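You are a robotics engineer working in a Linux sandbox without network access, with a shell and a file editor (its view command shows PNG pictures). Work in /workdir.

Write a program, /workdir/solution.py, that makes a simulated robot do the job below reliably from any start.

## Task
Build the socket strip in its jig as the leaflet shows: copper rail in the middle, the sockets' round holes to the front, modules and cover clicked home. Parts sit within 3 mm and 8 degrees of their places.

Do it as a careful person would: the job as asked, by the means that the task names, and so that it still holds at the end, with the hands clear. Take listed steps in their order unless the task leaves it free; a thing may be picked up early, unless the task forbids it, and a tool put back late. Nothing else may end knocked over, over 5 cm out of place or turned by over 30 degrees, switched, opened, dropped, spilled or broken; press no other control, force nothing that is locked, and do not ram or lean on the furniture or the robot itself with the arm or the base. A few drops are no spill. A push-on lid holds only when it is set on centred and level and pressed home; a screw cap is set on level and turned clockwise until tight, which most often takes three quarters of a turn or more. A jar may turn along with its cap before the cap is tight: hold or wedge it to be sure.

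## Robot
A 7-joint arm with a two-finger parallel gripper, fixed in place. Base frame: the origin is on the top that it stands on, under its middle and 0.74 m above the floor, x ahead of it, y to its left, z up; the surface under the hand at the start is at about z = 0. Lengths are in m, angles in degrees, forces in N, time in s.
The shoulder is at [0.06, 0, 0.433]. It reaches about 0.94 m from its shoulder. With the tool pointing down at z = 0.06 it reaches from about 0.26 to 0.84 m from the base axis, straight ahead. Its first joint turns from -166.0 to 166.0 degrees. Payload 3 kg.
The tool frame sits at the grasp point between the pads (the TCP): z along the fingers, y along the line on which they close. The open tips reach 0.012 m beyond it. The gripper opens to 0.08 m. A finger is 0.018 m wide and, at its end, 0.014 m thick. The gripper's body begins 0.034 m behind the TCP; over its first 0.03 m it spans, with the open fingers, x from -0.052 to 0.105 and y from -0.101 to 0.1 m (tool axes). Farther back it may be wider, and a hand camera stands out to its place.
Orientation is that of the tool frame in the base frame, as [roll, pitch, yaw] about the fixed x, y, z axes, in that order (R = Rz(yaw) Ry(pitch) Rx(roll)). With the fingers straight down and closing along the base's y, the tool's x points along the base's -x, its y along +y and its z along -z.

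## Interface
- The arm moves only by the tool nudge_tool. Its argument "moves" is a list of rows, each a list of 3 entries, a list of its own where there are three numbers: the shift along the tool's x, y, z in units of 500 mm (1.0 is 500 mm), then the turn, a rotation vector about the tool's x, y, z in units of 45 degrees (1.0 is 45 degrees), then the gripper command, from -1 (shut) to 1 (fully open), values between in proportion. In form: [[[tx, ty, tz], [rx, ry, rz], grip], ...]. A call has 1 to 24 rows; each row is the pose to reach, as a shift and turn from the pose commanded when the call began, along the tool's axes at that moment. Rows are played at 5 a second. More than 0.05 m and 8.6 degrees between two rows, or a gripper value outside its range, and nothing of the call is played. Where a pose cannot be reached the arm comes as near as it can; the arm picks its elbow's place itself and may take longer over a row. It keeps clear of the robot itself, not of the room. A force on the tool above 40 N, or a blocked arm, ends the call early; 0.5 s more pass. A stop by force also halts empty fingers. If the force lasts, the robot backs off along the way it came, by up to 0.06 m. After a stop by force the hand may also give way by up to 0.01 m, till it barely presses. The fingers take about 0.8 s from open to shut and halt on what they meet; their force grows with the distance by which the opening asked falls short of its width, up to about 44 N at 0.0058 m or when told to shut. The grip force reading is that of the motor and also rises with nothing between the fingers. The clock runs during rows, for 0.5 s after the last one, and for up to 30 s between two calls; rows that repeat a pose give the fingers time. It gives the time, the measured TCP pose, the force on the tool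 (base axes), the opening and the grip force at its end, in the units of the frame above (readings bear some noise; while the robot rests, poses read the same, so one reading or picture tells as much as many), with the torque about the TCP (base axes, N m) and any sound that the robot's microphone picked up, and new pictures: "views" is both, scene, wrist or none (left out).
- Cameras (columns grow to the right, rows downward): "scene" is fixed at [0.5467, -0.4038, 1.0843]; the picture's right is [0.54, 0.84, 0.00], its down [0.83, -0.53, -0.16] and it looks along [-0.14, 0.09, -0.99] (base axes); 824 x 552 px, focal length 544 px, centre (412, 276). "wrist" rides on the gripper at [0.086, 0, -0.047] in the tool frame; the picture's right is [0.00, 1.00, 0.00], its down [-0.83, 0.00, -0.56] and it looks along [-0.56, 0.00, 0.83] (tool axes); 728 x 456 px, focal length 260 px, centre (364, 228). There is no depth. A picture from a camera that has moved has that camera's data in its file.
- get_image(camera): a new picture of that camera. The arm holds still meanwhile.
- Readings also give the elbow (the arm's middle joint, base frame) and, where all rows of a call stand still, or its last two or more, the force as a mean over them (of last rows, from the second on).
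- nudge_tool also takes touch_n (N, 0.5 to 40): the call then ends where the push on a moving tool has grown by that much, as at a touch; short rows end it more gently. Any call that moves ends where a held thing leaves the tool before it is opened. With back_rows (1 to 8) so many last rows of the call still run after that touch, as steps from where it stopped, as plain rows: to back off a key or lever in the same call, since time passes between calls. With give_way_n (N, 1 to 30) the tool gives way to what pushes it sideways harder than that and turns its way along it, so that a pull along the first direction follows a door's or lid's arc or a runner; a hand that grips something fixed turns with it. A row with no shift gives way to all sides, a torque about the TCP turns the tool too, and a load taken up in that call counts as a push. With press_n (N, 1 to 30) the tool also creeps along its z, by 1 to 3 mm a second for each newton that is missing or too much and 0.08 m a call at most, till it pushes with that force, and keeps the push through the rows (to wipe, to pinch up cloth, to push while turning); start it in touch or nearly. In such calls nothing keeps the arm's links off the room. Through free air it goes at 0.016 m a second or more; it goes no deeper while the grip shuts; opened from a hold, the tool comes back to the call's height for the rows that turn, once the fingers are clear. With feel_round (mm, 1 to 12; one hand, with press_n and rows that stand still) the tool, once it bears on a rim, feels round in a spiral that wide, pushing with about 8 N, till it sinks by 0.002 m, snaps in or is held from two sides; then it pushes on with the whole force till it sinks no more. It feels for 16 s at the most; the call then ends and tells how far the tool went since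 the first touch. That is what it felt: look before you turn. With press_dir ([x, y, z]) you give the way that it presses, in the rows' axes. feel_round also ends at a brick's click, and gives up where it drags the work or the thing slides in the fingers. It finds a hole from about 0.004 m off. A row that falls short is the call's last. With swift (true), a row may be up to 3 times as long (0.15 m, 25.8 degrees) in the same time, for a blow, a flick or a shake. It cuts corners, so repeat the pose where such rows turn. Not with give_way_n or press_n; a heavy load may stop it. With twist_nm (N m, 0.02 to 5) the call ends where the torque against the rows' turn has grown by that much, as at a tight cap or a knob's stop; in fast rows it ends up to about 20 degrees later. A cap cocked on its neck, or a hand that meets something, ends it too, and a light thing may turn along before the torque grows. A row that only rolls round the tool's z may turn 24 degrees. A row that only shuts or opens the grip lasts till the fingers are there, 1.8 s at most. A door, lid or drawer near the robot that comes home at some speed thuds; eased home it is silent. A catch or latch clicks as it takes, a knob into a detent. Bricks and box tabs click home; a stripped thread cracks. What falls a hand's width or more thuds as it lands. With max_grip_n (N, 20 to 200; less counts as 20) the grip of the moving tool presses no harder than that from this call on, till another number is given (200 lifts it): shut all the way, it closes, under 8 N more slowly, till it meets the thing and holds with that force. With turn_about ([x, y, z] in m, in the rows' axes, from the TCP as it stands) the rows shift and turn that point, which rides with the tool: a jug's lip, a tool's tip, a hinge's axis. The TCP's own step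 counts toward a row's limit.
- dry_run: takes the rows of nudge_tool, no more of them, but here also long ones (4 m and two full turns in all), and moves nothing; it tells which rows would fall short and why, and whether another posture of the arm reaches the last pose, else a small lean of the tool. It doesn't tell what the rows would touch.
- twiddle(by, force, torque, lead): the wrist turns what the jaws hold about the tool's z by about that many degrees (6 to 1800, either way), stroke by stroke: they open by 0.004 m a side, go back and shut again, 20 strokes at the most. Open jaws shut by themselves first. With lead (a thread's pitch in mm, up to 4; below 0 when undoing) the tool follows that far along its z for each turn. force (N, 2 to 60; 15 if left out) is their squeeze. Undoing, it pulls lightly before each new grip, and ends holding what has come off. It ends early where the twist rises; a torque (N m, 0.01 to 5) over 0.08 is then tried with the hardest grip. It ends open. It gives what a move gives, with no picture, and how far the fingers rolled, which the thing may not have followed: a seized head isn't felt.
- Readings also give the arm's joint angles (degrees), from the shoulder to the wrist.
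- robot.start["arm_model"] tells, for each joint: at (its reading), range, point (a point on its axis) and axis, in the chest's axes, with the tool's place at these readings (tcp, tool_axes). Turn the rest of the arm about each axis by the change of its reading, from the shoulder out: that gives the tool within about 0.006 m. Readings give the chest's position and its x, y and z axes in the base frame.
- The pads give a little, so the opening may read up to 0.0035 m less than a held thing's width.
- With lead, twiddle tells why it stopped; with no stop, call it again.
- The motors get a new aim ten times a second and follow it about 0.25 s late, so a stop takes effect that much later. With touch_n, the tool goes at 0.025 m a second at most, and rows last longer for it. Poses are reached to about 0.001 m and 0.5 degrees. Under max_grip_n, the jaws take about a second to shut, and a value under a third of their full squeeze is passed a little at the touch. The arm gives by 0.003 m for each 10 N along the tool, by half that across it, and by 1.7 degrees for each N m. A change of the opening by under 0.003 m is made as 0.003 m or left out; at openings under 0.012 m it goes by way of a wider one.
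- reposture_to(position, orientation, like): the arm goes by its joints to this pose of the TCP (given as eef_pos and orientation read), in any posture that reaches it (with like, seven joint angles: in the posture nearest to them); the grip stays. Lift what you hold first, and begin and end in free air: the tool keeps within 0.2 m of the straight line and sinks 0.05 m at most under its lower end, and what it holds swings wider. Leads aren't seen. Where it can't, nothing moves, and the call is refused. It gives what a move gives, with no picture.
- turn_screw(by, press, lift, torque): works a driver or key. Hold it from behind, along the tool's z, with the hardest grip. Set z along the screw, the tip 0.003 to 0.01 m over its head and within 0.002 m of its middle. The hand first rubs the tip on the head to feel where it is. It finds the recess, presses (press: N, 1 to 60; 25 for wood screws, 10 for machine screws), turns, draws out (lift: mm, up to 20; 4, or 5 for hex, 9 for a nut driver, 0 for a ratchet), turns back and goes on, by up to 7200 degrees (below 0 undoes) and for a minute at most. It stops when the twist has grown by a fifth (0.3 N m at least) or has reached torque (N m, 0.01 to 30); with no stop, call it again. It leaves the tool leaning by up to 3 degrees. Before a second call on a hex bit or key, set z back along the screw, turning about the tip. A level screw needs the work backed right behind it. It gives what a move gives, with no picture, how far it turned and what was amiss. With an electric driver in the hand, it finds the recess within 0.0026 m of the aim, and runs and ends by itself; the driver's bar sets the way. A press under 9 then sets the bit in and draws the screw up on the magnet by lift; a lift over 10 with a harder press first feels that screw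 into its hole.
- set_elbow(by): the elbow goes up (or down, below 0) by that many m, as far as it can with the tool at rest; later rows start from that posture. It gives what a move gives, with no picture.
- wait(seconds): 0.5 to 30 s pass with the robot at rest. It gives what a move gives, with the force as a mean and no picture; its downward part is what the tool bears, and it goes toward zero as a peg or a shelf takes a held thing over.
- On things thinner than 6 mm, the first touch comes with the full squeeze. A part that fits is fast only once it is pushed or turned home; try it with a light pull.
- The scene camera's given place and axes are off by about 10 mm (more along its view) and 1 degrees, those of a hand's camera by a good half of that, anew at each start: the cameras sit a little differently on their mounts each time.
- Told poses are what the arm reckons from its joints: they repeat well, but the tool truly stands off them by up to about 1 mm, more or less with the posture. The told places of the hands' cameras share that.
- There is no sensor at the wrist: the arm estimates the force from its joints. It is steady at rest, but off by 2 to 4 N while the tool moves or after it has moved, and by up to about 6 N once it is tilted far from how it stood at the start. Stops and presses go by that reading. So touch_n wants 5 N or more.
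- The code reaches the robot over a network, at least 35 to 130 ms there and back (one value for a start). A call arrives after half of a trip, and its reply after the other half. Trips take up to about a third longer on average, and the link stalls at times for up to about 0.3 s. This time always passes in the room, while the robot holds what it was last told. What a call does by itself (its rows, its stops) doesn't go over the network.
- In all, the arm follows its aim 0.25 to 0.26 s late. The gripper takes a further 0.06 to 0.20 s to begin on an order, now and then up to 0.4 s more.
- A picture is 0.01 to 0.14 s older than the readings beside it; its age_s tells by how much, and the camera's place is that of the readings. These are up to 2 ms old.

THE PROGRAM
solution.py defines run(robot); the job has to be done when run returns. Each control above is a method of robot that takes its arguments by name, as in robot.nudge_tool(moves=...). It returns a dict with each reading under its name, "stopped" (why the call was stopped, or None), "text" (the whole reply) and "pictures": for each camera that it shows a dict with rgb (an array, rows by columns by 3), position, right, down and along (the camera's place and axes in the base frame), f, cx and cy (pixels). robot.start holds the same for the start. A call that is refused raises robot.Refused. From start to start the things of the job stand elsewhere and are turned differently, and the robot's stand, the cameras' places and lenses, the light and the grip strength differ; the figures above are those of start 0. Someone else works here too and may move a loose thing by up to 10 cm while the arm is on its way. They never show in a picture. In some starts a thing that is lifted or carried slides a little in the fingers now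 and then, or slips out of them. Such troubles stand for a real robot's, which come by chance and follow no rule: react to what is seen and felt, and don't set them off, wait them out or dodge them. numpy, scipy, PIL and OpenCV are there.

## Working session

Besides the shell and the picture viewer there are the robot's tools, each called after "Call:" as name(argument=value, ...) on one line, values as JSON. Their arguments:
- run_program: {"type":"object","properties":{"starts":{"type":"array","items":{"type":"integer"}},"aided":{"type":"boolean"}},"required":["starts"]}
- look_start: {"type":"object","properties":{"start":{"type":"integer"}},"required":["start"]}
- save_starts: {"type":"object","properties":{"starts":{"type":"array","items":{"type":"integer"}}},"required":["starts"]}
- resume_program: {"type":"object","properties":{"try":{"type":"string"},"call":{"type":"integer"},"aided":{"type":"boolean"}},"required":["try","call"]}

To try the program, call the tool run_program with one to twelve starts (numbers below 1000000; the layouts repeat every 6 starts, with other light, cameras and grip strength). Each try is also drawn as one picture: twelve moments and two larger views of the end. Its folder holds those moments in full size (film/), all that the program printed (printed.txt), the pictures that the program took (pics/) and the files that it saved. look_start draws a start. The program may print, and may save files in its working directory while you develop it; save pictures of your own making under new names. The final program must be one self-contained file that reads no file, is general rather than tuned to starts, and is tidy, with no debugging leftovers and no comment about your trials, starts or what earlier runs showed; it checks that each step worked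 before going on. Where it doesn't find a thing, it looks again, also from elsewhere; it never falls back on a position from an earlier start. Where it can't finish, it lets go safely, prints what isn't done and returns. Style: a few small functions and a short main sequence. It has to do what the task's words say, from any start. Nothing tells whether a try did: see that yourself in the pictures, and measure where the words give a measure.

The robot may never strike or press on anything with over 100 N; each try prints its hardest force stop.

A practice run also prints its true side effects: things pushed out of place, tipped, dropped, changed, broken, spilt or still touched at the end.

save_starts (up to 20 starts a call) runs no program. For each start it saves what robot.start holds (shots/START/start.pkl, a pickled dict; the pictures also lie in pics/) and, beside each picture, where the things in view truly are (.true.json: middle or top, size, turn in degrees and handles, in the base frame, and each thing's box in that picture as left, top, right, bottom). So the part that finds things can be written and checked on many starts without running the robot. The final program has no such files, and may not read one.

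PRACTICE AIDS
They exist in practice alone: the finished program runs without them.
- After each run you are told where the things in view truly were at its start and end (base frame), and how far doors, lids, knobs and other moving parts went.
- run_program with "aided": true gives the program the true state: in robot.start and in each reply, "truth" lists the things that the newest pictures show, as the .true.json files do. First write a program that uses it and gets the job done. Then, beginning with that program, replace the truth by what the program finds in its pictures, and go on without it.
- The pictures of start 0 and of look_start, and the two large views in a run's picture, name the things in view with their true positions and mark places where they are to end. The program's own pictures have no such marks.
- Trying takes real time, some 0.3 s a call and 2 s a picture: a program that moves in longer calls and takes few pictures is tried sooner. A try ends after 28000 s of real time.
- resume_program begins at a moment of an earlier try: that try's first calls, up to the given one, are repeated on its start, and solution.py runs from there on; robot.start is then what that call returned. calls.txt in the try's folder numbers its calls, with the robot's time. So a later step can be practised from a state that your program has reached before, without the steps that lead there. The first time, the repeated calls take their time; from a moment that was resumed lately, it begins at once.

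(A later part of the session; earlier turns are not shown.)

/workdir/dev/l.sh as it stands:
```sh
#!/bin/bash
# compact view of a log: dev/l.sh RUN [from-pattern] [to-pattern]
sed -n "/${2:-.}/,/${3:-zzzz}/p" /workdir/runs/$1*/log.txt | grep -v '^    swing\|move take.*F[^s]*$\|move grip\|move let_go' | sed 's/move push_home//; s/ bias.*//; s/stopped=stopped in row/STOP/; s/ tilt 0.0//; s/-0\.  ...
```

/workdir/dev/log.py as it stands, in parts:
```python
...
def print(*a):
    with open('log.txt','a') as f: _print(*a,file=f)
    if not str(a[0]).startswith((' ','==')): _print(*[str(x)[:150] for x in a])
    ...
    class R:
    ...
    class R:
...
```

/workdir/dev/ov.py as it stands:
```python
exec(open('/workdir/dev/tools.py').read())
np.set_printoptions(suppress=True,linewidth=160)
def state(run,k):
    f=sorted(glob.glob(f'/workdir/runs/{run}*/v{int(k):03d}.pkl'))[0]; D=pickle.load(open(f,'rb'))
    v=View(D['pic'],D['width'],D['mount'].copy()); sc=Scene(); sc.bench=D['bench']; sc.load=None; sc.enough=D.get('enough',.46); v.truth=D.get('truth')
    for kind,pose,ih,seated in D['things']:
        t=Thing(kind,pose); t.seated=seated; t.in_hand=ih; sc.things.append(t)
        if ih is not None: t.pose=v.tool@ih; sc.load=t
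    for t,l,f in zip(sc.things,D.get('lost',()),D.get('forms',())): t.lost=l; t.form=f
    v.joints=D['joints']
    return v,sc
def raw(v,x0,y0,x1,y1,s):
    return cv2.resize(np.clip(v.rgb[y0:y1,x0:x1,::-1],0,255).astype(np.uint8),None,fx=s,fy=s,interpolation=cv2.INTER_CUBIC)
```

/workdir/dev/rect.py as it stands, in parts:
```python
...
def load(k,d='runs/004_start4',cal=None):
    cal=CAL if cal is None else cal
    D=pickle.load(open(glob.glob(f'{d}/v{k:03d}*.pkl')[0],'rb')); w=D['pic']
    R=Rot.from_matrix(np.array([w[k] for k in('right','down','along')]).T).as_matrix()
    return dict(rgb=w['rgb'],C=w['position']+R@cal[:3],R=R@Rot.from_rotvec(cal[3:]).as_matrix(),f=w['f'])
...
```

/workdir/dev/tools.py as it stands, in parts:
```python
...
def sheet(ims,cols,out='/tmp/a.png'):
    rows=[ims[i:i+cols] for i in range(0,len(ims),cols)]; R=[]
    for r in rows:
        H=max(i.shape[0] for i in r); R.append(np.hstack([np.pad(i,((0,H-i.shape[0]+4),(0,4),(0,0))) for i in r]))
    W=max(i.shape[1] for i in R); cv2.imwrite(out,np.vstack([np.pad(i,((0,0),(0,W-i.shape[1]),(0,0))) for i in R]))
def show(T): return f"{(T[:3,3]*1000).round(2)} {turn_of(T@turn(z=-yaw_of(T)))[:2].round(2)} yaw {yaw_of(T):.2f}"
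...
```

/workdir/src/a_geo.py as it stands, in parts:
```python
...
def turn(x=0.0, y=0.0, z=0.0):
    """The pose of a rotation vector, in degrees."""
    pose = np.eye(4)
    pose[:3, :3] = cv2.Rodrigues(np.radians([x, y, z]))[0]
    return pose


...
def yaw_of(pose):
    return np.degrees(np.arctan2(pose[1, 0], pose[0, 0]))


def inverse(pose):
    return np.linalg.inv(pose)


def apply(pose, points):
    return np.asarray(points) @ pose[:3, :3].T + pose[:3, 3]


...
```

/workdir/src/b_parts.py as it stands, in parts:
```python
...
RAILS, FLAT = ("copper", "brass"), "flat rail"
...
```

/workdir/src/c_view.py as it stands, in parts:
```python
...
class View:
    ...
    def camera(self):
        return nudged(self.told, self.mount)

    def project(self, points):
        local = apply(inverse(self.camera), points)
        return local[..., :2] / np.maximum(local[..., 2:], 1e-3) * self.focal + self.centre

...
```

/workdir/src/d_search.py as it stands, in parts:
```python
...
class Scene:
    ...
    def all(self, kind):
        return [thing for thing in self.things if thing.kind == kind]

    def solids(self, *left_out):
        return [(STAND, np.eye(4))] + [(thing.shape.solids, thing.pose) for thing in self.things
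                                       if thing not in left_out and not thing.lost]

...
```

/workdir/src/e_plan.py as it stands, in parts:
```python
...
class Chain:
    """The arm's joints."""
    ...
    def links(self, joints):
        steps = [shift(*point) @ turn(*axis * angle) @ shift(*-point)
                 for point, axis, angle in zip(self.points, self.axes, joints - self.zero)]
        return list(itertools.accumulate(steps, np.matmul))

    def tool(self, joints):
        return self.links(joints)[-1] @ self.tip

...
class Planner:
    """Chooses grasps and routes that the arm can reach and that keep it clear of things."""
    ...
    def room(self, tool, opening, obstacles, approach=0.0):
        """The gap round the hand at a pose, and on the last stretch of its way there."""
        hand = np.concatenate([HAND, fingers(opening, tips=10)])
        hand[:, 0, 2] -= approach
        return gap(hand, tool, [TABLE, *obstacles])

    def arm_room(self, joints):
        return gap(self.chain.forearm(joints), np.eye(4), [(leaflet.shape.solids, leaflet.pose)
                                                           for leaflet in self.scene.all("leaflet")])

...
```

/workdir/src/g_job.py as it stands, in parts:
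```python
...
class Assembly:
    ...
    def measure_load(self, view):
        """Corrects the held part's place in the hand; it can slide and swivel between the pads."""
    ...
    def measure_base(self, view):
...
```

Call:
run_program(starts=[30,33,34,35,36,37,38,39,40,41,42,43], aided=true)

```text
start 30: the program ran to its end; ended at 534 s after 383 calls; force stops 0; side effects: none; picture: runs/036_start30/film.png
truly, at the start (base frame, m): bottom shell middle [0.293, -0.337, 0.007], turned -3.0 degrees; brass rail middle [0.452, -0.079, 0.013], turned 0.0 degrees; copper rail middle [0.45, -0.05, 0.013], turned 0.0 degrees; brass rail middle [0.44, -0.109, 0.013], turned 0.0 degrees; cord boot middle [0.761, -0.023, 0.014], turned 35.0 degrees; socket module middle [0.2, -0.252, 0.018], turned 13.0 degrees; socket module middle [0.05, -0.295, 0.018], turned -15.0 degrees; socket module middle [0.263, -0.102, 0.018], turned -14.0 degrees; socket module middle [0.117, -0.185, 0.018], turned 15.0 degrees; switch module middle [0.701, -0.204, 0.019], turned 0.0 degrees; breaker module middle [0.801, -0.166, 0.02], turned -24.0 degrees; charger module middle [0.561, -0.002, 0.018], turned 4.0 degrees; surge module middle [0.731, -0.147, 0.018], turned -11.0 degrees; strip cover middle [0.696, -0.313, 0.016], turned 6.0 degrees
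truly, at the end (base frame, m): bottom shell middle [0.459, -0.2, 0.015], turned 0.0 degrees; socket module middle [0.461, -0.2, 0.03], turned 0.0 degrees; socket module middle [0.415, -0.2, 0.03], turned 0.0 degrees; socket module middle [0.507, -0.2, 0.03], turned 0.0 degrees; socket module middle [0.553, -0.2, 0.03], turned 0.0 degrees; breaker module middle [0.351, -0.2, 0.032], turned 0.0 degrees; charger module middle [0.598, -0.2, 0.03], turned 0.0 degrees; surge module middle [0.374, -0.2, 0.03], turned 0.0 degrees; strip cover middle [0.45, -0.2, 0.032], turned 0.0 degrees; leaflet middle [0.543, 0.142, 0.133], turned 1.0 degrees

start 33: the program ran to its end; ended at 572 s after 387 calls; force stops 0; side effects: none; picture: runs/036_start33/film.png
truly, at the start (base frame, m): bottom shell middle [0.299, -0.324, 0.007], turned 3.0 degrees; brass rail middle [0.45, -0.08, 0.013], turned 0.0 degrees; copper rail middle [0.45, -0.05, 0.013], turned 0.0 degrees; brass rail middle [0.45, -0.11, 0.013], turned 0.0 degrees; cord boot middle [0.753, -0.107, 0.014], turned -20.0 degrees; socket module middle [0.176, -0.239, 0.018], turned -9.0 degrees; socket module middle [0.057, -0.269, 0.018], turned 16.0 degrees; socket module middle [0.25, -0.034, 0.018], turned 13.0 degrees; socket module middle [0.185, -0.089, 0.018], turned 4.0 degrees; switch module middle [0.736, -0.212, 0.019], turned -3.0 degrees; breaker module middle [0.788, -0.229, 0.02], turned -24.0 degrees; charger module middle [0.585, -0.096, 0.018], turned 35.0 degrees; surge module middle [0.659, -0.109, 0.018], turned 14.0 degrees; strip cover middle [0.704, -0.315, 0.016], turned 4.0 degrees; leaflet middle [0.514, 0.086, 0.133], turned 1.0 degrees
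truly, at the end (base frame, m): bottom shell middle [0.459, -0.2, 0.015], turned 0.0 degrees; cord boot middle [0.285, -0.2, 0.026], turned -1.0 degrees; socket module middle [0.461, -0.2, 0.03], turned 0.0 degrees; socket module middle [0.415, -0.2, 0.03], turned 0.0 degrees; socket module middle [0.508, -0.2, 0.03], turned 0.0 degrees; socket module middle [0.553, -0.2, 0.03], turned 0.0 degrees; switch module middle [0.324, -0.2, 0.031], turned 0.0 degrees; breaker module middle [0.351, -0.2, 0.032], turned 0.0 degrees; charger module middle [0.598, -0.2, 0.03], turned 0.0 degrees; surge module middle [0.374, -0.2, 0.03], turned 0.0 degrees; strip cover middle [0.451, -0.2, 0.032], turned 0.0 degrees; leaflet middle [0.514, 0.086, 0.133], turned 1.0 degrees

start 34: the program ran to its end; ended at 627 s after 457 calls; force stops 0; side effects: none; picture: runs/036_start34/film.png
truly, at the start (base frame, m): bottom shell middle [0.27, -0.302, 0.007], turned -7.0 degrees; brass rail middle [0.45, -0.08, 0.013], turned 0.0 degrees; copper rail middle [0.45, -0.05, 0.013], turned 0.0 degrees; brass rail middle [0.45, -0.11, 0.013], turned 0.0 degrees; cord boot middle [0.792, -0.144, 0.014], turned -26.0 degrees; socket module middle [0.188, -0.172, 0.018], turned -6.0 degrees; socket module middle [0.062, -0.205, 0.018], turned 24.0 degrees; socket module middle [0.263, -0.073, 0.018], turned 0.0 degrees; socket module middle [0.192, -0.013, 0.018], turned 29.0 degrees; switch module middle [0.718, -0.191, 0.019], turned 8.0 degrees; breaker module middle [0.719, -0.134, 0.02], turned 15.0 degrees; charger module middle [0.659, -0.081, 0.018], turned -24.0 degrees; surge module middle [0.726, -0.069, 0.018], turned -30.0 degrees; strip cover middle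 [0.706, -0.313, 0.016], turned 8.0 degrees
truly, at the end (base frame, m): bottom shell middle [0.459, -0.2, 0.015], turned 0.0 degrees; cord boot middle [0.285, -0.2, 0.026], turned 0.0 degrees; socket module middle [0.462, -0.2, 0.03], turned 0.0 degrees; socket module middle [0.508, -0.2, 0.03], turned 0.0 degrees; socket module middle [0.415, -0.2, 0.03], turned 0.0 degrees; socket module middle [0.554, -0.2, 0.03], turned 0.0 degrees; switch module middle [0.324, -0.199, 0.031], turned 0.0 degrees; breaker module middle [0.351, -0.199, 0.032], turned -1.0 degrees; charger module middle [0.598, -0.2, 0.03], turned 0.0 degrees; surge module middle [0.374, -0.199, 0.03], turned 0.0 degrees; strip cover middle [0.451, -0.2, 0.032], turned 0.0 degrees; leaflet middle [0.494, 0.119, 0.133], turned -16.0 degrees
socket: it didn't go in
socket: it didn't go in
socket: it didn't go in

start 35: the program ran to its end; ended at 687 s after 490 calls; force stops 0; side effects: none; picture: runs/036_start35/film.png
truly, at the start (base frame, m): bottom shell middle [0.247, -0.371, 0.007], turned 8.0 degrees; brass rail middle [0.4, -0.13, 0.013], turned 0.0 degrees; copper rail middle [0.4, -0.1, 0.013], turned 0.0 degrees; brass rail middle [0.4, -0.16, 0.013], turned 0.0 degrees; cord boot middle [0.704, -0.178, 0.014], turned 43.0 degrees; socket module middle [0.147, -0.232, 0.018], turned 31.0 degrees; socket module middle [0.01, -0.209, 0.018], turned -38.0 degrees; socket module middle [0.225, -0.058, 0.018], turned 7.0 degrees; socket module middle [0.209, -0.126, 0.018], turned 2.0 degrees; switch module middle [0.654, -0.3, 0.019], turned 3.0 degrees; breaker module middle [0.701, -0.245, 0.02], turned 8.0 degrees; charger module middle [0.619, -0.114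, 0.018], turned 13.0 degrees; surge module middle [0.623, -0.198, 0.018], turned -3.0 degrees; strip cover middle [0.633, -0.378, 0.016], turned 5.0 degrees; leaflet middle [0.477, 0.042, 0.133], turned 1.0 degrees
truly, at the end (base frame, m): bottom shell middle [0.409, -0.25, 0.015], turned 0.0 degrees; cord boot middle [0.234, -0.25, 0.026], turned 0.0 degrees; socket module middle [0.365, -0.25, 0.03], turned 0.0 degrees; socket module middle [0.41, -0.25, 0.03], turned 0.0 degrees; socket module middle [0.503, -0.25, 0.03], turned 0.0 degrees; socket module middle [0.457, -0.25, 0.03], turned 0.0 degrees; switch module middle [0.274, -0.25, 0.031], turned 0.0 degrees; breaker module middle [0.301, -0.25, 0.032], turned 0.0 degrees; charger module middle [0.548, -0.25, 0.03], turned 0.0 degrees; surge module middle [0.324, -0.25, 0.03], turned 0.0 degrees; strip cover middle [0.4, -0.25, 0.032], turned 0.0 degrees; leaflet middle [0.477, 0.042, 0.133], turned 1.0 degrees
!   refused it found no way there; nothing moved
!   refused it found no way there; nothing moved
!   refused it found no way there; nothing moved
!   refused it found no way there; nothing moved
charger: it didn't go in
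charger: it didn't go in
charger: it didn't go in

start 36: the program ran to its end; ended at 564 s after 406 calls; force stops 0; side effects: none; picture: runs/036_start36/film.png
truly, at the start (base frame, m): bottom shell middle [0.293, -0.337, 0.007], turned -3.0 degrees; brass rail middle [0.452, -0.079, 0.013], turned 0.0 degrees; copper rail middle [0.45, -0.05, 0.013], turned 0.0 degrees; brass rail middle [0.44, -0.109, 0.013], turned 0.0 degrees; cord boot middle [0.761, -0.023, 0.014], turned 35.0 degrees; socket module middle [0.2, -0.252, 0.018], turned 13.0 degrees; socket module middle [0.05, -0.295, 0.018], turned -15.0 degrees; socket module middle [0.263, -0.102, 0.018], turned -14.0 degrees; socket module middle [0.117, -0.185, 0.018], turned 15.0 degrees; switch module middle [0.701, -0.204, 0.019], turned 0.0 degrees; breaker module middle [0.801, -0.166, 0.02], turned -24.0 degrees; charger module middle [0.561, -0.002, 0.018], turned 4.0 degrees; surge module middle [0.731, -0.147, 0.018], turned -11.0 degrees; strip cover middle [0.696, -0.313, 0.016], turned 6.0 degrees; leaflet middle [0.543, 0.142, 0.133], turned 1.0 degrees
truly, at the end (base frame, m): bottom shell middle [0.458, -0.2, 0.015], turned 0.0 degrees; cord boot middle [0.284, -0.2, 0.026], turned 0.0 degrees; socket module middle [0.46, -0.2, 0.03], turned 0.0 degrees; socket module middle [0.414, -0.2, 0.03], turned 0.0 degrees; socket module middle [0.507, -0.2, 0.03], turned 0.0 degrees; socket module middle [0.552, -0.2, 0.03], turned 0.0 degrees; switch module middle [0.323, -0.2, 0.031], turned 0.0 degrees; breaker module middle [0.35, -0.2, 0.032], turned 0.0 degrees; charger module middle [0.597, -0.2, 0.03], turned 0.0 degrees; surge module middle [0.373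, -0.2, 0.03], turned 0.0 degrees; strip cover middle [0.45, -0.2, 0.032], turned 0.0 degrees; leaflet middle [0.543, 0.142, 0.133], turned 1.0 degrees

start 37: the program ran to its end; ended at 422 s after 274 calls; force stops 0; side effects: none; picture: runs/036_start37/film.png
truly, at the start (base frame, m): bottom shell middle [0.3, -0.685, 0.007], turned 91.0 degrees; brass rail middle [0.08, -0.45, 0.013], turned 90.0 degrees; copper rail middle [0.05, -0.45, 0.013], turned 90.0 degrees; brass rail middle [0.11, -0.45, 0.013], turned 90.0 degrees; cord boot middle [0.133, -0.191, 0.014], turned 115.0 degrees; socket module middle [0.179, -0.705, 0.018], turned 91.0 degrees; socket module middle [0.201, -0.776, 0.018], turned 92.0 degrees; socket module middle [0.043, -0.643, 0.018], turned 67.0 degrees; socket module middle [0.112, -0.792, 0.018], turned 72.0 degrees; switch module middle [0.212, -0.14, 0.019], turned 114.0 degrees; breaker module middle [0.278, -0.236, 0.02], turned 60.0 degrees; charger module middle [-0.004, -0.37, 0.018], turned 107.0 degrees; surge module middle [0.03, -0.22, 0.018], turned 95.0 degrees; strip cover middle [0.343, -0.268, 0.016], turned 90.0 degrees; leaflet middle [-0.159, -0.505, 0.133], turned 87.0 degrees
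truly, at the end (base frame, m): bottom shell middle [0.2, -0.442, 0.015], turned 90.0 degrees; cord boot middle [0.133, -0.191, 0.014], turned 115.0 degrees; socket module middle [0.2, -0.394, 0.03], turned 90.0 degrees; socket module middle [0.2, -0.44, 0.03], turned 90.0 degrees; socket module middle [0.2, -0.348, 0.03], turned 90.0 degrees; socket module middle [0.2, -0.486, 0.03], turned 90.0 degrees; switch module middle [0.212, -0.14, 0.019], turned 114.0 degrees; breaker module middle [0.278, -0.236, 0.02], turned 60.0 degrees; charger module middle [0.2, -0.303, 0.03], turned 90.0 degrees; surge module middle [0.033, -0.261, 0.007], turned -85.0 degrees; strip cover middle [0.343, -0.268, 0.016], turned 90.0 degrees; leaflet middle [-0.159, -0.505, 0.133], turned 87.0 degrees
surge: the fingers are empty
Stopped, as the surge is lost. Not put in: surge, switch, breaker, boot, cover.

start 38: the program ran to its end; ended at 583 s after 416 calls; force stops 0; side effects: none; picture: runs/036_start38/film.png
truly, at the start (base frame, m): bottom shell middle [0.176, -0.364, 0.007], turned 2.0 degrees; brass rail middle [0.4, -0.13, 0.013], turned 0.0 degrees; copper rail middle [0.4, -0.1, 0.013], turned 0.0 degrees; brass rail middle [0.4, -0.16, 0.013], turned 0.0 degrees; cord boot middle [0.754, -0.121, 0.014], turned -6.0 degrees; socket module middle [0.13, -0.247, 0.018], turned -6.0 degrees; socket module middle [0.04, -0.205, 0.018], turned 8.0 degrees; socket module middle [0.256, -0.1, 0.018], turned 31.0 degrees; socket module middle [0.145, -0.152, 0.018], turned -6.0 degrees; switch module middle [0.684, -0.141, 0.019], turned 24.0 degrees; breaker module middle [0.759, -0.294, 0.02], turned 18.0 degrees; charger module middle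 [0.543, -0.143, 0.018], turned -8.0 degrees; surge module middle [0.658, -0.206, 0.018], turned -10.0 degrees; strip cover middle [0.609, -0.356, 0.016], turned 0.0 degrees
truly, at the end (base frame, m): bottom shell middle [0.409, -0.25, 0.015], turned 0.0 degrees; cord boot middle [0.234, -0.249, 0.026], turned -1.0 degrees; socket module middle [0.365, -0.25, 0.03], turned 0.0 degrees; socket module middle [0.457, -0.25, 0.03], turned 0.0 degrees; socket module middle [0.411, -0.25, 0.03], turned 0.0 degrees; socket module middle [0.503, -0.25, 0.03], turned 0.0 degrees; switch module middle [0.274, -0.249, 0.031], turned 0.0 degrees; breaker module middle [0.301, -0.25, 0.032], turned 0.0 degrees; charger module middle [0.548, -0.25, 0.03], turned 0.0 degrees; surge module middle [0.324, -0.25, 0.03], turned 0.0 degrees; strip cover middle [0.4, -0.25, 0.032], turned 0.0 degrees; leaflet middle [0.421, 0.053, 0.133], turned 1.0 degrees
socket: it didn't go in

start 39: the program ran to its end; ended at 537 s after 379 calls; force stops 0; side effects: none; picture: runs/036_start39/film.png
truly, at the start (base frame, m): bottom shell middle [0.299, -0.324, 0.007], turned 3.0 degrees; brass rail middle [0.45, -0.08, 0.013], turned 0.0 degrees; copper rail middle [0.45, -0.05, 0.013], turned 0.0 degrees; brass rail middle [0.45, -0.11, 0.013], turned 0.0 degrees; cord boot middle [0.753, -0.107, 0.014], turned -20.0 degrees; socket module middle [0.176, -0.239, 0.018], turned -9.0 degrees; socket module middle [0.057, -0.269, 0.018], turned 16.0 degrees; socket module middle [0.25, -0.034, 0.018], turned 13.0 degrees; socket module middle [0.185, -0.089, 0.018], turned 4.0 degrees; switch module middle [0.736, -0.212, 0.019], turned -3.0 degrees; breaker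 module middle [0.788, -0.229, 0.02], turned -24.0 degrees; charger module middle [0.585, -0.096, 0.018], turned 35.0 degrees; surge module middle [0.659, -0.109, 0.018], turned 14.0 degrees; strip cover middle [0.704, -0.315, 0.016], turned 4.0 degrees; leaflet middle [0.514, 0.086, 0.133], turned 1.0 degrees
truly, at the end (base frame, m): bottom shell middle [0.459, -0.2, 0.015], turned 0.0 degrees; cord boot middle [0.284, -0.2, 0.026], turned 0.0 degrees; socket module middle [0.461, -0.2, 0.03], turned 0.0 degrees; socket module middle [0.415, -0.2, 0.03], turned 0.0 degrees; socket module middle [0.507, -0.2, 0.03], turned 0.0 degrees; socket module middle [0.553, -0.199, 0.03], turned 0.0 degrees; switch module middle [0.324, -0.2, 0.031], turned 0.0 degrees; breaker module middle [0.351, -0.2, 0.032], turned 0.0 degrees; charger module middle [0.598, -0.199, 0.03], turned 0.0 degrees; surge module middle [0.374, -0.2, 0.03], turned 0.0 degrees; strip cover middle [0.45, -0.2, 0.032], turned 0.0 degrees; leaflet middle [0.514, 0.086, 0.133], turned 1.0 degrees

start 40: the program ran to its end; ended at 625 s after 416 calls; force stops 0; side effects: none; picture: runs/036_start40/film.png
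truly, at the start (base frame, m): bottom shell middle [0.27, -0.302, 0.007], turned -7.0 degrees; brass rail middle [0.45, -0.08, 0.013], turned 0.0 degrees; copper rail middle [0.45, -0.05, 0.013], turned 0.0 degrees; brass rail middle [0.45, -0.11, 0.013], turned 0.0 degrees; cord boot middle [0.792, -0.144, 0.014], turned -26.0 degrees; socket module middle [0.188, -0.172, 0.018], turned -6.0 degrees; socket module middle [0.062, -0.205, 0.018], turned 24.0 degrees; socket module middle [0.263, -0.073, 0.018], turned 0.0 degrees; socket module middle [0.192, -0.013, 0.018], turned 29.0 degrees; switch module middle [0.718, -0.191, 0.019], turned 8.0 degrees; breaker module middle [0.719, -0.134, 0.02], turned 15.0 degrees; charger module middle [0.659, -0.081, 0.018], turned -24.0 degrees; surge module middle [0.726, -0.069, 0.018], turned -30.0 degrees; strip cover middle [0.706, -0.313, 0.016], turned 8.0 degrees; leaflet middle [0.494, 0.119, 0.133], turned -16.0 degrees
truly, at the end (base frame, m): bottom shell middle [0.459, -0.2, 0.015], turned 0.0 degrees; cord boot middle [0.285, -0.199, 0.026], turned -1.0 degrees; socket module middle [0.461, -0.2, 0.03], turned 0.0 degrees; socket module middle [0.507, -0.2, 0.03], turned 0.0 degrees; socket module middle [0.415, -0.2, 0.03], turned 0.0 degrees; socket module middle [0.553, -0.2, 0.03], turned 0.0 degrees; switch module middle [0.324, -0.199, 0.031], turned 0.0 degrees; breaker module middle [0.351, -0.2, 0.032], turned 0.0 degrees; charger module middle [0.598, -0.2, 0.03], turned 0.0 degrees; surge module middle [0.374, -0.2, 0.03], turned 0.0 degrees; strip cover middle [0.45, -0.2, 0.032], turned 0.0 degrees; leaflet middle [0.494, 0.119, 0.133], turned -16.0 degrees

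start 41: the program ran to its end; ended at 640 s after 438 calls; force stops 0; side effects: none; picture: runs/036_start41/film.png
truly, at the start (base frame, m): bottom shell middle [0.247, -0.371, 0.007], turned 8.0 degrees; brass rail middle [0.4, -0.13, 0.013], turned 0.0 degrees; copper rail middle [0.4, -0.1, 0.013], turned 0.0 degrees; brass rail middle [0.4, -0.16, 0.013], turned 0.0 degrees; cord boot middle [0.704, -0.178, 0.014], turned 43.0 degrees; socket module middle [0.147, -0.232, 0.018], turned 31.0 degrees; socket module middle [0.01, -0.209, 0.018], turned -38.0 degrees; socket module middle [0.225, -0.058, 0.018], turned 7.0 degrees; socket module middle [0.209, -0.126, 0.018], turned 2.0 degrees; switch module middle [0.654, -0.3, 0.019], turned 2.0 degrees; breaker module middle [0.701, -0.245, 0.02], turned 8.0 degrees; charger module middle [0.619, -0.114, 0.018], turned 13.0 degrees; surge module middle [0.623, -0.199, 0.018], turned -3.0 degrees; strip cover middle [0.633, -0.378, 0.016], turned 5.0 degrees; leaflet middle [0.477, 0.041, 0.133], turned 1.0 degrees
truly, at the end (base frame, m): bottom shell middle [0.409, -0.25, 0.015], turned 0.0 degrees; cord boot middle [0.235, -0.25, 0.026], turned 0.0 degrees; socket module middle [0.365, -0.25, 0.03], turned 0.0 degrees; socket module middle [0.412, -0.25, 0.03], turned 0.0 degrees; socket module middle [0.503, -0.25, 0.03], turned 0.0 degrees; socket module middle [0.457, -0.25, 0.03], turned 0.0 degrees; switch module middle [0.274, -0.25, 0.031], turned 1.0 degrees; breaker module middle [0.301, -0.25, 0.032], turned 0.0 degrees; charger module middle [0.548, -0.25, 0.03], turned 0.0 degrees; surge module middle [0.324, -0.25, 0.03], turned 1.0 degrees; strip cover middle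 [0.401, -0.25, 0.032], turned 0.0 degrees; leaflet middle [0.477, 0.041, 0.133], turned 1.0 degrees
!   swing [-73.  37.   5. 127.   5.  41.  10.] off 6.0 z69 t245 F[0.8, -1.5, -0.3] w0.0 g25.1 stopped=the held thing left the tool; the commanded pose is now the measured one
socket: the fingers are empty
!   refused it found no way there; nothing moved
!   refused it found no way there; nothing moved
!   refused it found no way there; nothing moved

start 42: the program ran to its end; ended at 564 s after 397 calls; force stops 0; side effects: none; picture: runs/036_start42/film.png
truly, at the start (base frame, m): bottom shell middle [0.293, -0.337, 0.007], turned -3.0 degrees; brass rail middle [0.452, -0.079, 0.013], turned 0.0 degrees; copper rail middle [0.45, -0.05, 0.013], turned 0.0 degrees; brass rail middle [0.44, -0.109, 0.013], turned 0.0 degrees; cord boot middle [0.761, -0.023, 0.014], turned 35.0 degrees; socket module middle [0.2, -0.252, 0.018], turned 13.0 degrees; socket module middle [0.05, -0.295, 0.018], turned -15.0 degrees; socket module middle [0.263, -0.102, 0.018], turned -14.0 degrees; socket module middle [0.117, -0.185, 0.018], turned 15.0 degrees; switch module middle [0.701, -0.204, 0.019], turned 0.0 degrees; breaker module middle [0.801, -0.166, 0.02], turned -24.0 degrees; charger module middle [0.561, -0.002, 0.018], turned 4.0 degrees; surge module middle [0.731, -0.147, 0.018], turned -11.0 degrees; strip cover middle [0.696, -0.313, 0.016], turned 6.0 degrees; leaflet middle [0.543, 0.142, 0.133], turned 1.0 degrees
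truly, at the end (base frame, m): bottom shell middle [0.458, -0.2, 0.015], turned 0.0 degrees; cord boot middle [0.284, -0.2, 0.026], turned 0.0 degrees; socket module middle [0.46, -0.2, 0.03], turned 0.0 degrees; socket module middle [0.414, -0.2, 0.03], turned 0.0 degrees; socket module middle [0.506, -0.2, 0.03], turned 0.0 degrees; socket module middle [0.552, -0.2, 0.03], turned 0.0 degrees; switch module middle [0.323, -0.2, 0.031], turned 0.0 degrees; breaker module middle [0.35, -0.2, 0.032], turned 0.0 degrees; charger module middle [0.597, -0.2, 0.03], turned 0.0 degrees; surge module middle [0.373, -0.2, 0.03], turned 0.0 degrees; strip cover middle [0.449, -0.2, 0.032], turned 0.0 degrees; leaflet middle [0.544, 0.142, 0.133], turned 1.0 degrees
boot: the fingers are empty
!   swing [ 20.  58. -16.  79. -14.  50. -69.] off 2.0 z143 t486 F[-0.2, 0.1, 0.0] w12.1 g0.2 stopped=the arm was blocked (forearm on something outside); the commanded pose is now the measured one hardest press

start 43: the program ran to its end; ended at 623 s after 405 calls; force stops 0; side effects: none; picture: runs/036_start43/film.png
truly, at the start (base frame, m): bottom shell middle [0.3, -0.684, 0.007], turned 91.0 degrees; brass rail middle [0.08, -0.45, 0.013], turned 90.0 degrees; copper rail middle [0.05, -0.45, 0.013], turned 90.0 degrees; brass rail middle [0.11, -0.45, 0.013], turned 90.0 degrees; cord boot middle [0.133, -0.191, 0.014], turned 115.0 degrees; socket module middle [0.179, -0.705, 0.018], turned 91.0 degrees; socket module middle [0.201, -0.776, 0.018], turned 92.0 degrees; socket module middle [0.044, -0.643, 0.018], turned 67.0 degrees; socket module middle [0.112, -0.792, 0.018], turned 72.0 degrees; switch module middle [0.212, -0.14, 0.019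], turned 114.0 degrees; breaker module middle [0.278, -0.236, 0.02], turned 60.0 degrees; charger module middle [-0.004, -0.37, 0.018], turned 107.0 degrees; strip cover middle [0.343, -0.267, 0.016], turned 90.0 degrees; leaflet middle [-0.159, -0.505, 0.133], turned 87.0 degrees
truly, at the end (base frame, m): bottom shell middle [0.201, -0.441, 0.015], turned 90.0 degrees; cord boot middle [0.201, -0.615, 0.026], turned 89.0 degrees; socket module middle [0.201, -0.393, 0.03], turned 90.0 degrees; socket module middle [0.201, -0.439, 0.03], turned 90.0 degrees; socket module middle [0.201, -0.347, 0.03], turned 90.0 degrees; socket module middle [0.201, -0.485, 0.03], turned 90.0 degrees; switch module middle [0.201, -0.576, 0.031], turned 90.0 degrees; breaker module middle [0.201, -0.549, 0.032], turned 90.0 degrees; charger module middle [0.201, -0.302, 0.03], turned 90.0 degrees; surge module middle [0.201, -0.526, 0.03], turned 90.0 degrees; strip cover middle [0.201, -0.449, 0.032], turned 90.0 degrees; leaflet middle [-0.159, -0.505, 0.133], turned 87.0 degrees
```

```bash
cd /workdir; grep -B7 -A3 "arm was blocked" runs/036_start42/log.txt | grep -v TRUTH | cut -c1-330; echo; grep -B8 -A1 "fingers are empty" runs/036_start42/log.txt runs/036_start37/log.txt runs/036_start41/log.txt -h | cut -c1-170 | grep -v "settle\|look\|find"
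```

```text
    move settle [-0.4 -0.1 -0.9 -0.2 -0.   0.1] t477 F[1.3, -0.1, -0.7] w37.2 g0.1
    move take [-0.6 -0.4 -0.3 -0.2 -0.   0.1] t479 F[-0.3, 0.2, -1.3] w37.2 g0.1
    move grip [-0.4 -0.4 -0.1 -0.2 -0.   0.1] t481 F[-0.2, 0.3, -1.2] w0.0 g25.9
boot: the fingers are empty
    move install [ 0.3  0.7 -0.4  0.  -0.2  0.1] t482 F[-0.9, -0.9, -2.3] w0.0 g25.8
    move hunt [-0.2  0.1 -0.8  0.  -0.1  0.1] t483 F[0.1, -0.3, -2.1] w12.1 g0.1
    swing [ 20.  56. -16.  80. -15.  51. -70.] off 1.0 z141 t485 F[-1.1, -1.8, 0.2] w12.1 g0.0
!   swing [ 20.  58. -16.  79. -14.  50. -69.] off 2.0 z143 t486 F[-0.2, 0.1, 0.0] w12.1 g0.2 stopped=the arm was blocked (forearm on something outside); the commanded pose is now the measured one hardest press of base, trunk or arm so far=54 N
    swing [-26.  49.  17.  93.  16.  47.  65.] off 2.0 z141 t490 F[0.2, 0.6, -2.5] w12.1 g0.0 hardest press of base, trunk or arm so far=54 N
    swing [-26.  51.  17.  92.  15.  45.  64.] off 2.0 z122 t491 F[-1.0, -0.4, -2.7] w12.1 g0.1 hardest press of base, trunk or arm so far=54 N
  look v51 bias [ 0.6 -1.   0.3]

    swing [ -9.  58.   7.  87.   4.  29. -59.] off 1.0 z70 t473 F[0.7, -0.1, -1.2] w40.3 g0.2
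    move grip [ 0.1 -0.1  0.1 -0.   0.   0. ] t474 F[0.9, -0.4, -1.0] w47.4 g0.0
    move take [-0.6 -0.4 -0.3 -0.2 -0.   0.1] t479 F[-0.3, 0.2, -1.3] w37.2 g0.1
    move grip [-0.4 -0.4 -0.1 -0.2 -0.   0.1] t481 F[-0.2, 0.3, -1.2] w0.0 g25.9
boot: the fingers are empty
    move install [ 0.3  0.7 -0.4  0.  -0.2  0.1] t482 F[-0.9, -0.9, -2.3] w0.0 g25.8
--
    swing [-88.  25.  -6. 161.  -3.  19.  -5.] off 2.0 z69 t376 F[-0.8, -0.5, 0.4] w50.2 g0.1
    move grip [ 0.1  0.  -0.   0.  -0.1  0. ] t377 F[-0.6, -0.3, 0.2] w60.2 g0.0
    move take [-0.7  0.  -0.5 -0.   0.   0.3] t382 F[-1.3, -1.4, 1.4] w50.2 g0.0
    move grip [ 0.2  0.1 -0.1 -0.   0.   0.3] t383 F[-1.5, -1.3, 1.3] w37.3 g43.0
    move take [-0.6  0.  -0.3 -0.   0.   0.3] t384 F[-0.7, 0.0, 1.5] w21.6 g0.1 stopped=stopped in row 3: the held thing left the tool; the commanded pose is now the meas
surge: the fingers are empty
    move install [ 0.2  0.5 -0.3  0.  -0.   0. ] t385 F[-0.5, 0.5, 1.6] w0.0 g33.6
--
    move take [ 0.3 -0.1 -0.  -0.1 -0.1 -0. ] t239 F[-0.1, -0.4, -0.6] w56.3 g0.0
    move grip [ 0.2  0.  -0.1 -0.1 -0.1 -0. ] t241 F[-0.1, -0.4, -0.7] w43.8 g32.0
    move take [ 0.6  0.4  0.2 -0.1 -0.1 -0. ] t242 F[-0.9, -0.1, -2.2] w43.8 g32.3
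    swing [-99.  31.   9. 144.   5.  29.  10.] off 2.0 z64 t244 F[0.1, -0.5, -1.7] w43.8 g31.8
!   swing [-73.  37.   5. 127.   5.  41.  10.] off 6.0 z69 t245 F[0.8, -1.5, -0.3] w0.0 g25.1 stopped=the held thing left the tool; the commanded pose is now the measured
socket: the fingers are empty
    move install [ 0.5 -1.2 -0.  -0.2  0.   0.2] t246 F[0.7, 0.1, -2.0] w0.0 g25.0
```

```bash
cd /workdir; for s in 34 35 38; do echo "-- $s"; W=100 dev/l.sh 036_start$s | awk '/ plan /{buf=""} {buf=buf"\n"$0} /go in/{f=1} / sits /{if(f)print buf; f=0}' | grep -v "look\|settle\|move insert\|find" | sed 's/ \[(.*//; s/ w[0-9.]* g[0-9.]*//; s/t[0-9]* F/F/' | awk '/^ \[/{if(++n>0){a=b;b=c;c=$0};next} {if(n){print a; print b;print c;n=0;a=b=c=""}; print}' | head -24; done
```

```text
-- 34

 plan socket (259.6,-301.2,-0.0) yaw -7.2 (180, 0, 0, 0) 2.5 0s
 load [ 0.2 -0.1 -0.4 -0.1 0. 0. ] 0.6
 base [0 -0.2 0. 0 0 0 ] 0.75
 [-1.2 0.2 -4.4 -0.2 0. 0.2] F[-2.1, 1.2, 10.0]
 [-1.3 0.2 -5.9 -0.2 0. 0.2] F[-3.7, 2.3, 13.5]
 [-1.1 0.1 -4.3 -0.1 0. 0.2] F[-3.4, 2.4, 8.7] heard=snap
 base [-0.1 -0.1 0. 0. 0 0. ] 0.66
 sits socket [-0.9 0.3 0.4 0. -0.2 -0.1] 0.72
-- 35

 plan charger (238.7,-372.0,-0.0) yaw 8.1 (180, 0, 0, 0) 2.5 0s
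 load [-0.3 0 -0.2 0.1 0. -0.1] 0.61
 base [ 0.1 0.5 0. 0 0 0. ] 0.8
 [-0.7 0. -5.6 0. -0.1 0.2] F[-1.6, 0.2, 13.1]
 [-0.8 -0.1 -7.5 0. -0.1 0.1] F[-3.2, 0.8, 17.7]
 [-0.7 0.1 -8.7 0.1 -0.1 0.1] F[-5.4, 1.8, 20.9] heard=snap
 base [ 0.1 -0.7 0. 0 0 -0.1] 0.3
 sits charger [-0.4 -0.8 0.5 0 -0.3 0.2] 0.81
-- 38

 plan socket (168.0,-364.4,-0.0) yaw 2.2 (180, 0, 0, 0) 2.5 0s
 load [ 0.2 0 0.3 0. 0 -0.1] 0.59
 base [0 -0.1 0. 0 0 0 ] 0.62
 [-0.5 -0.6 -6.1 0.1 -0.4 -0.1] F[-6.1, 2.7, 14.6]
 [-0.4 -0.6 -6. 0.1 -0.4 -0.1] F[-6.3, 2.6, 14.9]
 [-0.4 -0.4 -0.1 0.3 -0.1 0. ] F[-0.5, -0.1, -0.4]
socket: it didn't go in
 load [0 0. 0. 0. 0 -0.] 0.57
 base [0 -0.1 0. 0 0 0 ] 0.6
 [-0.7 -0.2 -4.7 0 0.1 0.1] F[-0.5, 1.6, 10.6]
 [-0.6 -0.2 -6.1 0 0.1 0 ] F[-1.6, 2.4, 14.6]
 [-0.7 0 -4. 0 0.1 0.1] F[-0.4, 0.7, 9.0] heard=snap
 base [ 0.2 0. 0. 0 0 0. ] 0.46
 sits socket [-0.3 -0.1 0.2 0 -0.4 -0.1] 0.72
```

```bash
cd /workdir; for s in 34 35; do echo "-- $s"; W=100 dev/l.sh 036_start$s | awk '/ plan /{if(f)print buf; f=0; buf=""} {buf=buf"\n"$0} /go in/{f=1}' | grep -v "look\|move insert\|find" | sed 's/ \[(.*//; s/ w[0-9.]* g[0-9.]*//; s/t[0-9]* F/F/' | awk '/settle/{s=$0;next} /^ \[/{if(s){print s;s=""}; if(++n==1)print; else {a=b;b=c;c=$0};next} {if(n){print a;n=0;a=b=c=""}; print}' | head -30; done; grep -A12 "== boot" runs/036_start42/log.txt | grep "plan\|find\|look\|FIND" | cut -c1-200;  grep -A60 "== boot" runs/036_start42/log.txt | grep "TRUTH\|hunted" | uniq | head -5
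```

```text
-- 34

 plan socket (260.0,-301.1,-0.0) yaw -7.3 (180, 0, 0, 0) 2.5 0s
 load [ 0.8 -0.1 0.1 0 0. 0 ] 0.62
 base [ 0. 0.3 0 0. 0 0. ] 0.72
 move settle [-0.5 0.2 -0.5 0.1 0.2 -0.2] F[0.6, -0.2, 0.1]
 [-0.4 0.2 -2.5 0.2 0.1 -0.1] F[-3.3, -0.7, 3.5]
 [-0.5 0.3 -6.3 0.5 -0.1 0.1] F[-9.1, 1.5, 14.6]
socket: it didn't go in
 load [ 0.1 0. 0 0 0 0 ] 0.64
 base [ 0. 0.3 0 0 0 -0.1] 0.74
 move settle [ 0.2 -0.2 0.4 0.1 -0.3 0.3] F[-0.5, 0.7, -1.3]
 [-0.4 -0.4 -2.3 0.1 -0.4 0.3] F[-3.1, 0.7, 8.2]
 [-0.3 -0.4 -6.2 0.1 -0.6 0.3] F[-7.9, 2.4, 16.9]
socket: it didn't go in
 load [0 0 0. 0 0. -0.] 0.64
 base [0 -0.2 0. 0 0 -0.1] 0.75
 move settle [-0.4 -0.2 0.1 0.2 0. -0.1] F[-1.3, -0.3, 0.4]
 [0 -0.3 -2.8 0.3 -0.1 0. ] F[-4.1, 1.9, 6.6]
 [0 -0.3 -4.8 0.3 -0.2 0. ] F[-5.8, 3.0, 10.6]
socket: it didn't go in
 move set_down [-0.4 -0.3 -0.4 0.1 -0.1 0.1] F[-1.6, 0.1, 0.4]
 move set_down [-0.7 -0.1 -0.9 0.1 0.1 0.1] F[1.6, -0.3, 1.4]
-- 35

 plan charger (240.2,-371.4,0.0) yaw 7.8 (180, 0, 0, 0) 2.5 0s
 load [-0.4 -0.1 -0.5 0 1.4 0 ] 0.57
 base [-0.4 0.8 0. 0. 0. -0.1] 0.79
 move settle [ 0.3 0. -0.7 0. 0.2 0.3] F[2.3, -0.5, 1.1]
 [-0.5 -0.3 -4.3 0. 0.2 0.3] F[1.0, 0.2, 2.1] STOP 4: the force on the tool changed
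 [-0.5 -0.4 -5.9 -0.1 -0.4 -0.2] F[-4.8, 0.5, 15.0]
charger: it didn't go in
 load [-0.1 0. 0. 0. 0. 0 ] 0.65
 base [ 0.1 0.2 0. 0 0 0 ] 0.8
 move settle [ 0. -0.2 0 -0.1 -0.1 0.3] F[0.2, -0.9, -1.4]
 [ 0. -0.4 -4.1 -0.1 0 0.3] F[1.5, -2.8, 0.0] STOP 4: the force on the tool changed
 [-1.2 -0.1 -5.8 0. -0.4 0.3] F[-4.0, 0.0, 13.0]
charger: it didn't go in
 load [ 0.1 0. 0 0.1 0 -0.1] 0.66
 base [-0.1 -0.2 0 0 0. 0. ] 0.81
 move settle [-0.1 -0.1 -0.3 -0.1 0.5 0.4] F[1.5, 0.0, 0.0]
 [-0.7 -0.2 -4.3 0 -0.1 0.3] F[1.3, 2.4, 9.8]
 [-0.8 -0.2 -6.3 0 0 0.3] F[0.0, 3.0, 12.2]
charger: it didn't go in
 move set_down [-0.3 0.7 0.2 0.1 0.1 0.1] F[1.2, -1.4, 1.9]
 move set_down [-0.6 0.5 -1.1 0.1 0.1 0.1] F[1.4, 0.1, 1.7] STOP 3: the force on th
  plan boot (772.7,-16.5,-0.0) yaw 34.9 tilt 0.0 (195, -10, 0, 0) via (285.1,-337.4,0.0) yaw -2.7 tilt 0.0 2.5 3s
  look v50 bias [ 1.  -0.4  0.3]
  find boot [0.57] (772.1,-16.8,0.0) yaw 34.9 tilt 0.0 [-0.7  0.1  0.  -0.  -0.   0. ] 1s
  TRUTH cord boot [0.819, -0.032, 0.014] 53.0 tilt 0 [0.0, 0.028]
  hunted boot (827.8,-22.7,-0.6) yaw 52.6 tilt 1.3 0.61 [0.32, 0.61, 0.43]
```

```bash
cd /workdir; cat > /tmp/t.py <<'EOF'
exec(open('/workdir/dev/ov.py').read())
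v,sc=state('036_start42',50)
S=pickle.load(open('/workdir/runs/036_start42/start.pkl','rb')); ch=Chain(S); pl=Planner(ch,sc)
for q in ([20,56,-16,80,-15,51,-70],[20,58,-16,79,-14,50,-69]):
    q=np.array(q,float); L=ch.links(q)
    print(pl.arm_room(q),pl.room(ch.tool(q),.012,sc.solids()),show(ch.tool(q)))
print([(apply(L[i],ch.points[i])*1000).round() for i in range(7)], [(L[i][:3,:3]@ch.axes[i]).round(2) for i in range(7)])
lf=sc.all('leaflet')[0]; print((apply(lf.pose,[[-.21,0,0],[.21,0,0],[-.21,.3,0],[.21,.3,0]])*1000).round())
print(S['arm_model'])
EOF
python /tmp/t.py; ls runs/036_start42/film | head -20
```

```text
0.04523168193619173 0.024113950072075327 [770.48  37.42 136.13] [   1.4 -175.2] yaw -89.49
0.03643843705508708 0.013384677458231575 [770.26  40.11 119.22] [  -1.98 -175.78] yaw -90.64
[array([ 60.,   0., 433.]), array([ 60.,   0., 433.]), array([312.,  92., 600.]), array([359.,  85., 533.]), array([689.,  99., 320.]), array([689.,  99., 320.]), array([771.,  82., 210.])] [array([0., 0., 1.]), array([-0.34,  0.94, -0.  ]), array([0.8 , 0.29, 0.53]), array([-0.19,  0.95, -0.23]), array([ 0.71, -0.03, -0.7 ]), array([-0.35,  0.85, -0.39]), array([-0.01, -0.42, -0.91])]
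[[333.  42.   5.]
 [753.  47.   5.]
 [331. 192. 265.]
 [751. 197. 265.]]
{'at': [17.55, -10.9, -27.27, 149.65, -7.7, 40.34, -3.4], 'range': [[-164.0, 164.0], [-99.0, 99.0], [-164.0, 164.0], [6.0, 174.0], [-164.0, 164.0], [-33.0, 179.0], [-209.0, 119.0]], 'point': [[0.06, 0.0, 0.0], [0.06, 0.0, 0.0], [0.003, -0.018, 0.3103], [0.0831, -0.0323, 0.3242], [0.3927, -0.0619, 0.0843], [0.3927, -0.0619, 0.0843], [0.4805, -0.0671, -0.0227]], 'axis': [[0.0, 0.0, 1.0], [-0.3016, 0.9534, 0.0], [-0.1803, -0.057, 0.982], [0.1609, 0.9832, 0.0866], [0.6459, -0.0385, -0.7625], [0.0594, 0.9982, 0.0], [-0.0003, 0.0, -1.0]], 'slides': [False, False, False, False, False, False, False], 'tcp': [0.4805, -0.0671, -0.1227], 'tool_axes': [[-1.0, 0.0, 0.0003], [0.0, 1.0, 0.0], [-0.0003, 0.0, -1.0]]}
00_0s.png
01_26s.png
02_77s.png
03_101s.png
04_129s.png
05_161s.png
06_190s.png
07_237s.png
08_298s.png
09_376s.png
10_464s.png
11_564s.png
```

```bash
cd /workdir; cat > /tmp/t.py <<'EOF'
exec(open('/workdir/dev/ov.py').read())
for f in ('f_arm','g_job'): exec(open(f'/workdir/src/{f}.py').read())
import collections; E=collections.defaultdict(list); R=collections.defaultdict(list)
for run in sorted(glob.glob('/workdir/runs/036_*')):
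    run=os.path.basename(run); seen=set()
    for f in sorted(glob.glob(f'/workdir/runs/{run}/v*.pkl')):
        D=pickle.load(open(f,'rb')); h=[i for i,t in enumerate(D['things']) if t[2] is not None]
        if not h or D['things'][h[0]][0] in ('shell',) or h[0] in seen: continue
        seen.add(h[0])
        v,sc=state(run,int(f[-7:-4])); J=Assembly.__new__(Assembly); J.scene=sc; J.load=t=sc.load; J.base=sc.all('shell')[0]
        J.measure_load(v); J.measure_base(v)
        sh=[x for x in v.truth if 'shell' in x['name']]; c=apply(t.pose,[-.0131*(t.kind=='boot'),0,.018])
        T=[x for x in v.truth if t.kind in x['name']]
        if not sh or not T: continue
        x=min(T,key=lambda x:np.linalg.norm(np.subtract(x['centre'],c)))
        B=J.base.pose; est=apply(inverse(B),c)-[.0085,0,0]
        tru=np.subtract(x['centre'],sh[0]['centre'])@turn(z=round(yaw_of(B)/90)*90)[:3,:3]
        e=(tru-est)[:2]*1000; E[t.kind].append(e)
        if t.kind not in (*RAILS,'boot'): R[run].append(e)
for k,v in E.items(): print(k,len(v),np.mean(v,0).round(2),np.std(v,0).round(2))
for k,v in R.items(): print(k,len(v),np.mean(v,0).round(2),np.std(v,0).round(2))
EOF
python /tmp/t.py
```

```text
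copper 12 [ 0.09 -0.21] [0.36 0.47]
brass 24 [ 0.04 -0.27] [0.45 0.43]
socket 48 [-0.31 -0.03] [0.47 0.48]
charger 12 [ 0.11 -0.13] [0.53 0.49]
surge 11 [-0.11 -0.19] [0.48 0.43]
switch 11 [-0.18 -0.16] [0.67 0.51]
breaker 11 [-0.55  0.09] [0.42 0.46]
boot 11 [0.73 0.08] [0.58 0.45]
cover 11 [ 0.05 -0.21] [0.36 0.55]
036_start30 9 [-0.2  -0.32] [0.29 0.33]
036_start33 9 [-0.34 -0.11] [0.76 0.69]
036_start34 9 [0.09 0.03] [0.49 0.45]
036_start35 9 [-0.32  0.14] [0.7  0.45]
036_start36 9 [-0.41 -0.21] [0.39 0.53]
036_start37 5 [-0.21 -0.22] [0.14 0.38]
036_start38 9 [-0.43  0.24] [0.56 0.4 ]
036_start39 9 [-0.32  0.15] [0.34 0.45]
036_start40 9 [-0.32  0.19] [0.33 0.29]
036_start41 9 [ 0.04 -0.  ] [0.66 0.3 ]
036_start42 9 [-0.06 -0.64] [0.49 0.22]
036_start43 9 [-0.12 -0.23] [0.29 0.43]
```

```bash
cd /workdir; cat > /tmp/t.py <<'EOF'
exec(open('/workdir/dev/ov.py').read())
ims=[]
for run,kind in (('036_start37','surge'),('035_start3','switch'),('035_start2','charger'),('035_start1','socket')):
    n=len(glob.glob(f'/workdir/runs/{run}/v*.pkl')); got=[]
    for k in range(n,n-7,-1):
        v,sc=state(run,k); T=[x for x in v.truth if kind in x['name'] and x['tilt']>30]
        if not T: continue
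        c=np.array(T[0]['centre']); px=v.project(c[None])[0].astype(int); d=np.linalg.norm(v.camera[:3,3]-c); r=int(260*.04/d)
        if min(px)<r or px[0]>728-r or px[1]>456-r: continue
        got.append(raw(v,px[0]-r,px[1]-r,px[0]+r,px[1]+r,240/(2*r))[:239,:239]); print(run,k,round(d,2),end='; ')
    got=got[::-1][:5]; ims+=got+[np.zeros((239,239,3),np.uint8)]*(5-len(got))
sheet(ims,5)
EOF
python /tmp/t.py
```

```text
036_start37 45 0.29; 036_start37 44 0.29; 036_start37 43 0.19; 036_start37 42 0.19; 035_start3 111 0.3; 035_start3 110 0.29; 035_start3 109 0.21; 035_start3 108 0.19; 035_start2 75 0.28; 035_start2 74 0.31; 035_start2 73 0.19; 035_start2 72 0.18; 035_start2 71 0.21; 035_start2 70 0.18; 035_start1 70 0.28; 035_start1 69 0.31; 035_start1 67 0.17; 035_start1 66 0.19; 035_start1 65 0.19; 035_start1 64 0.22; 
```

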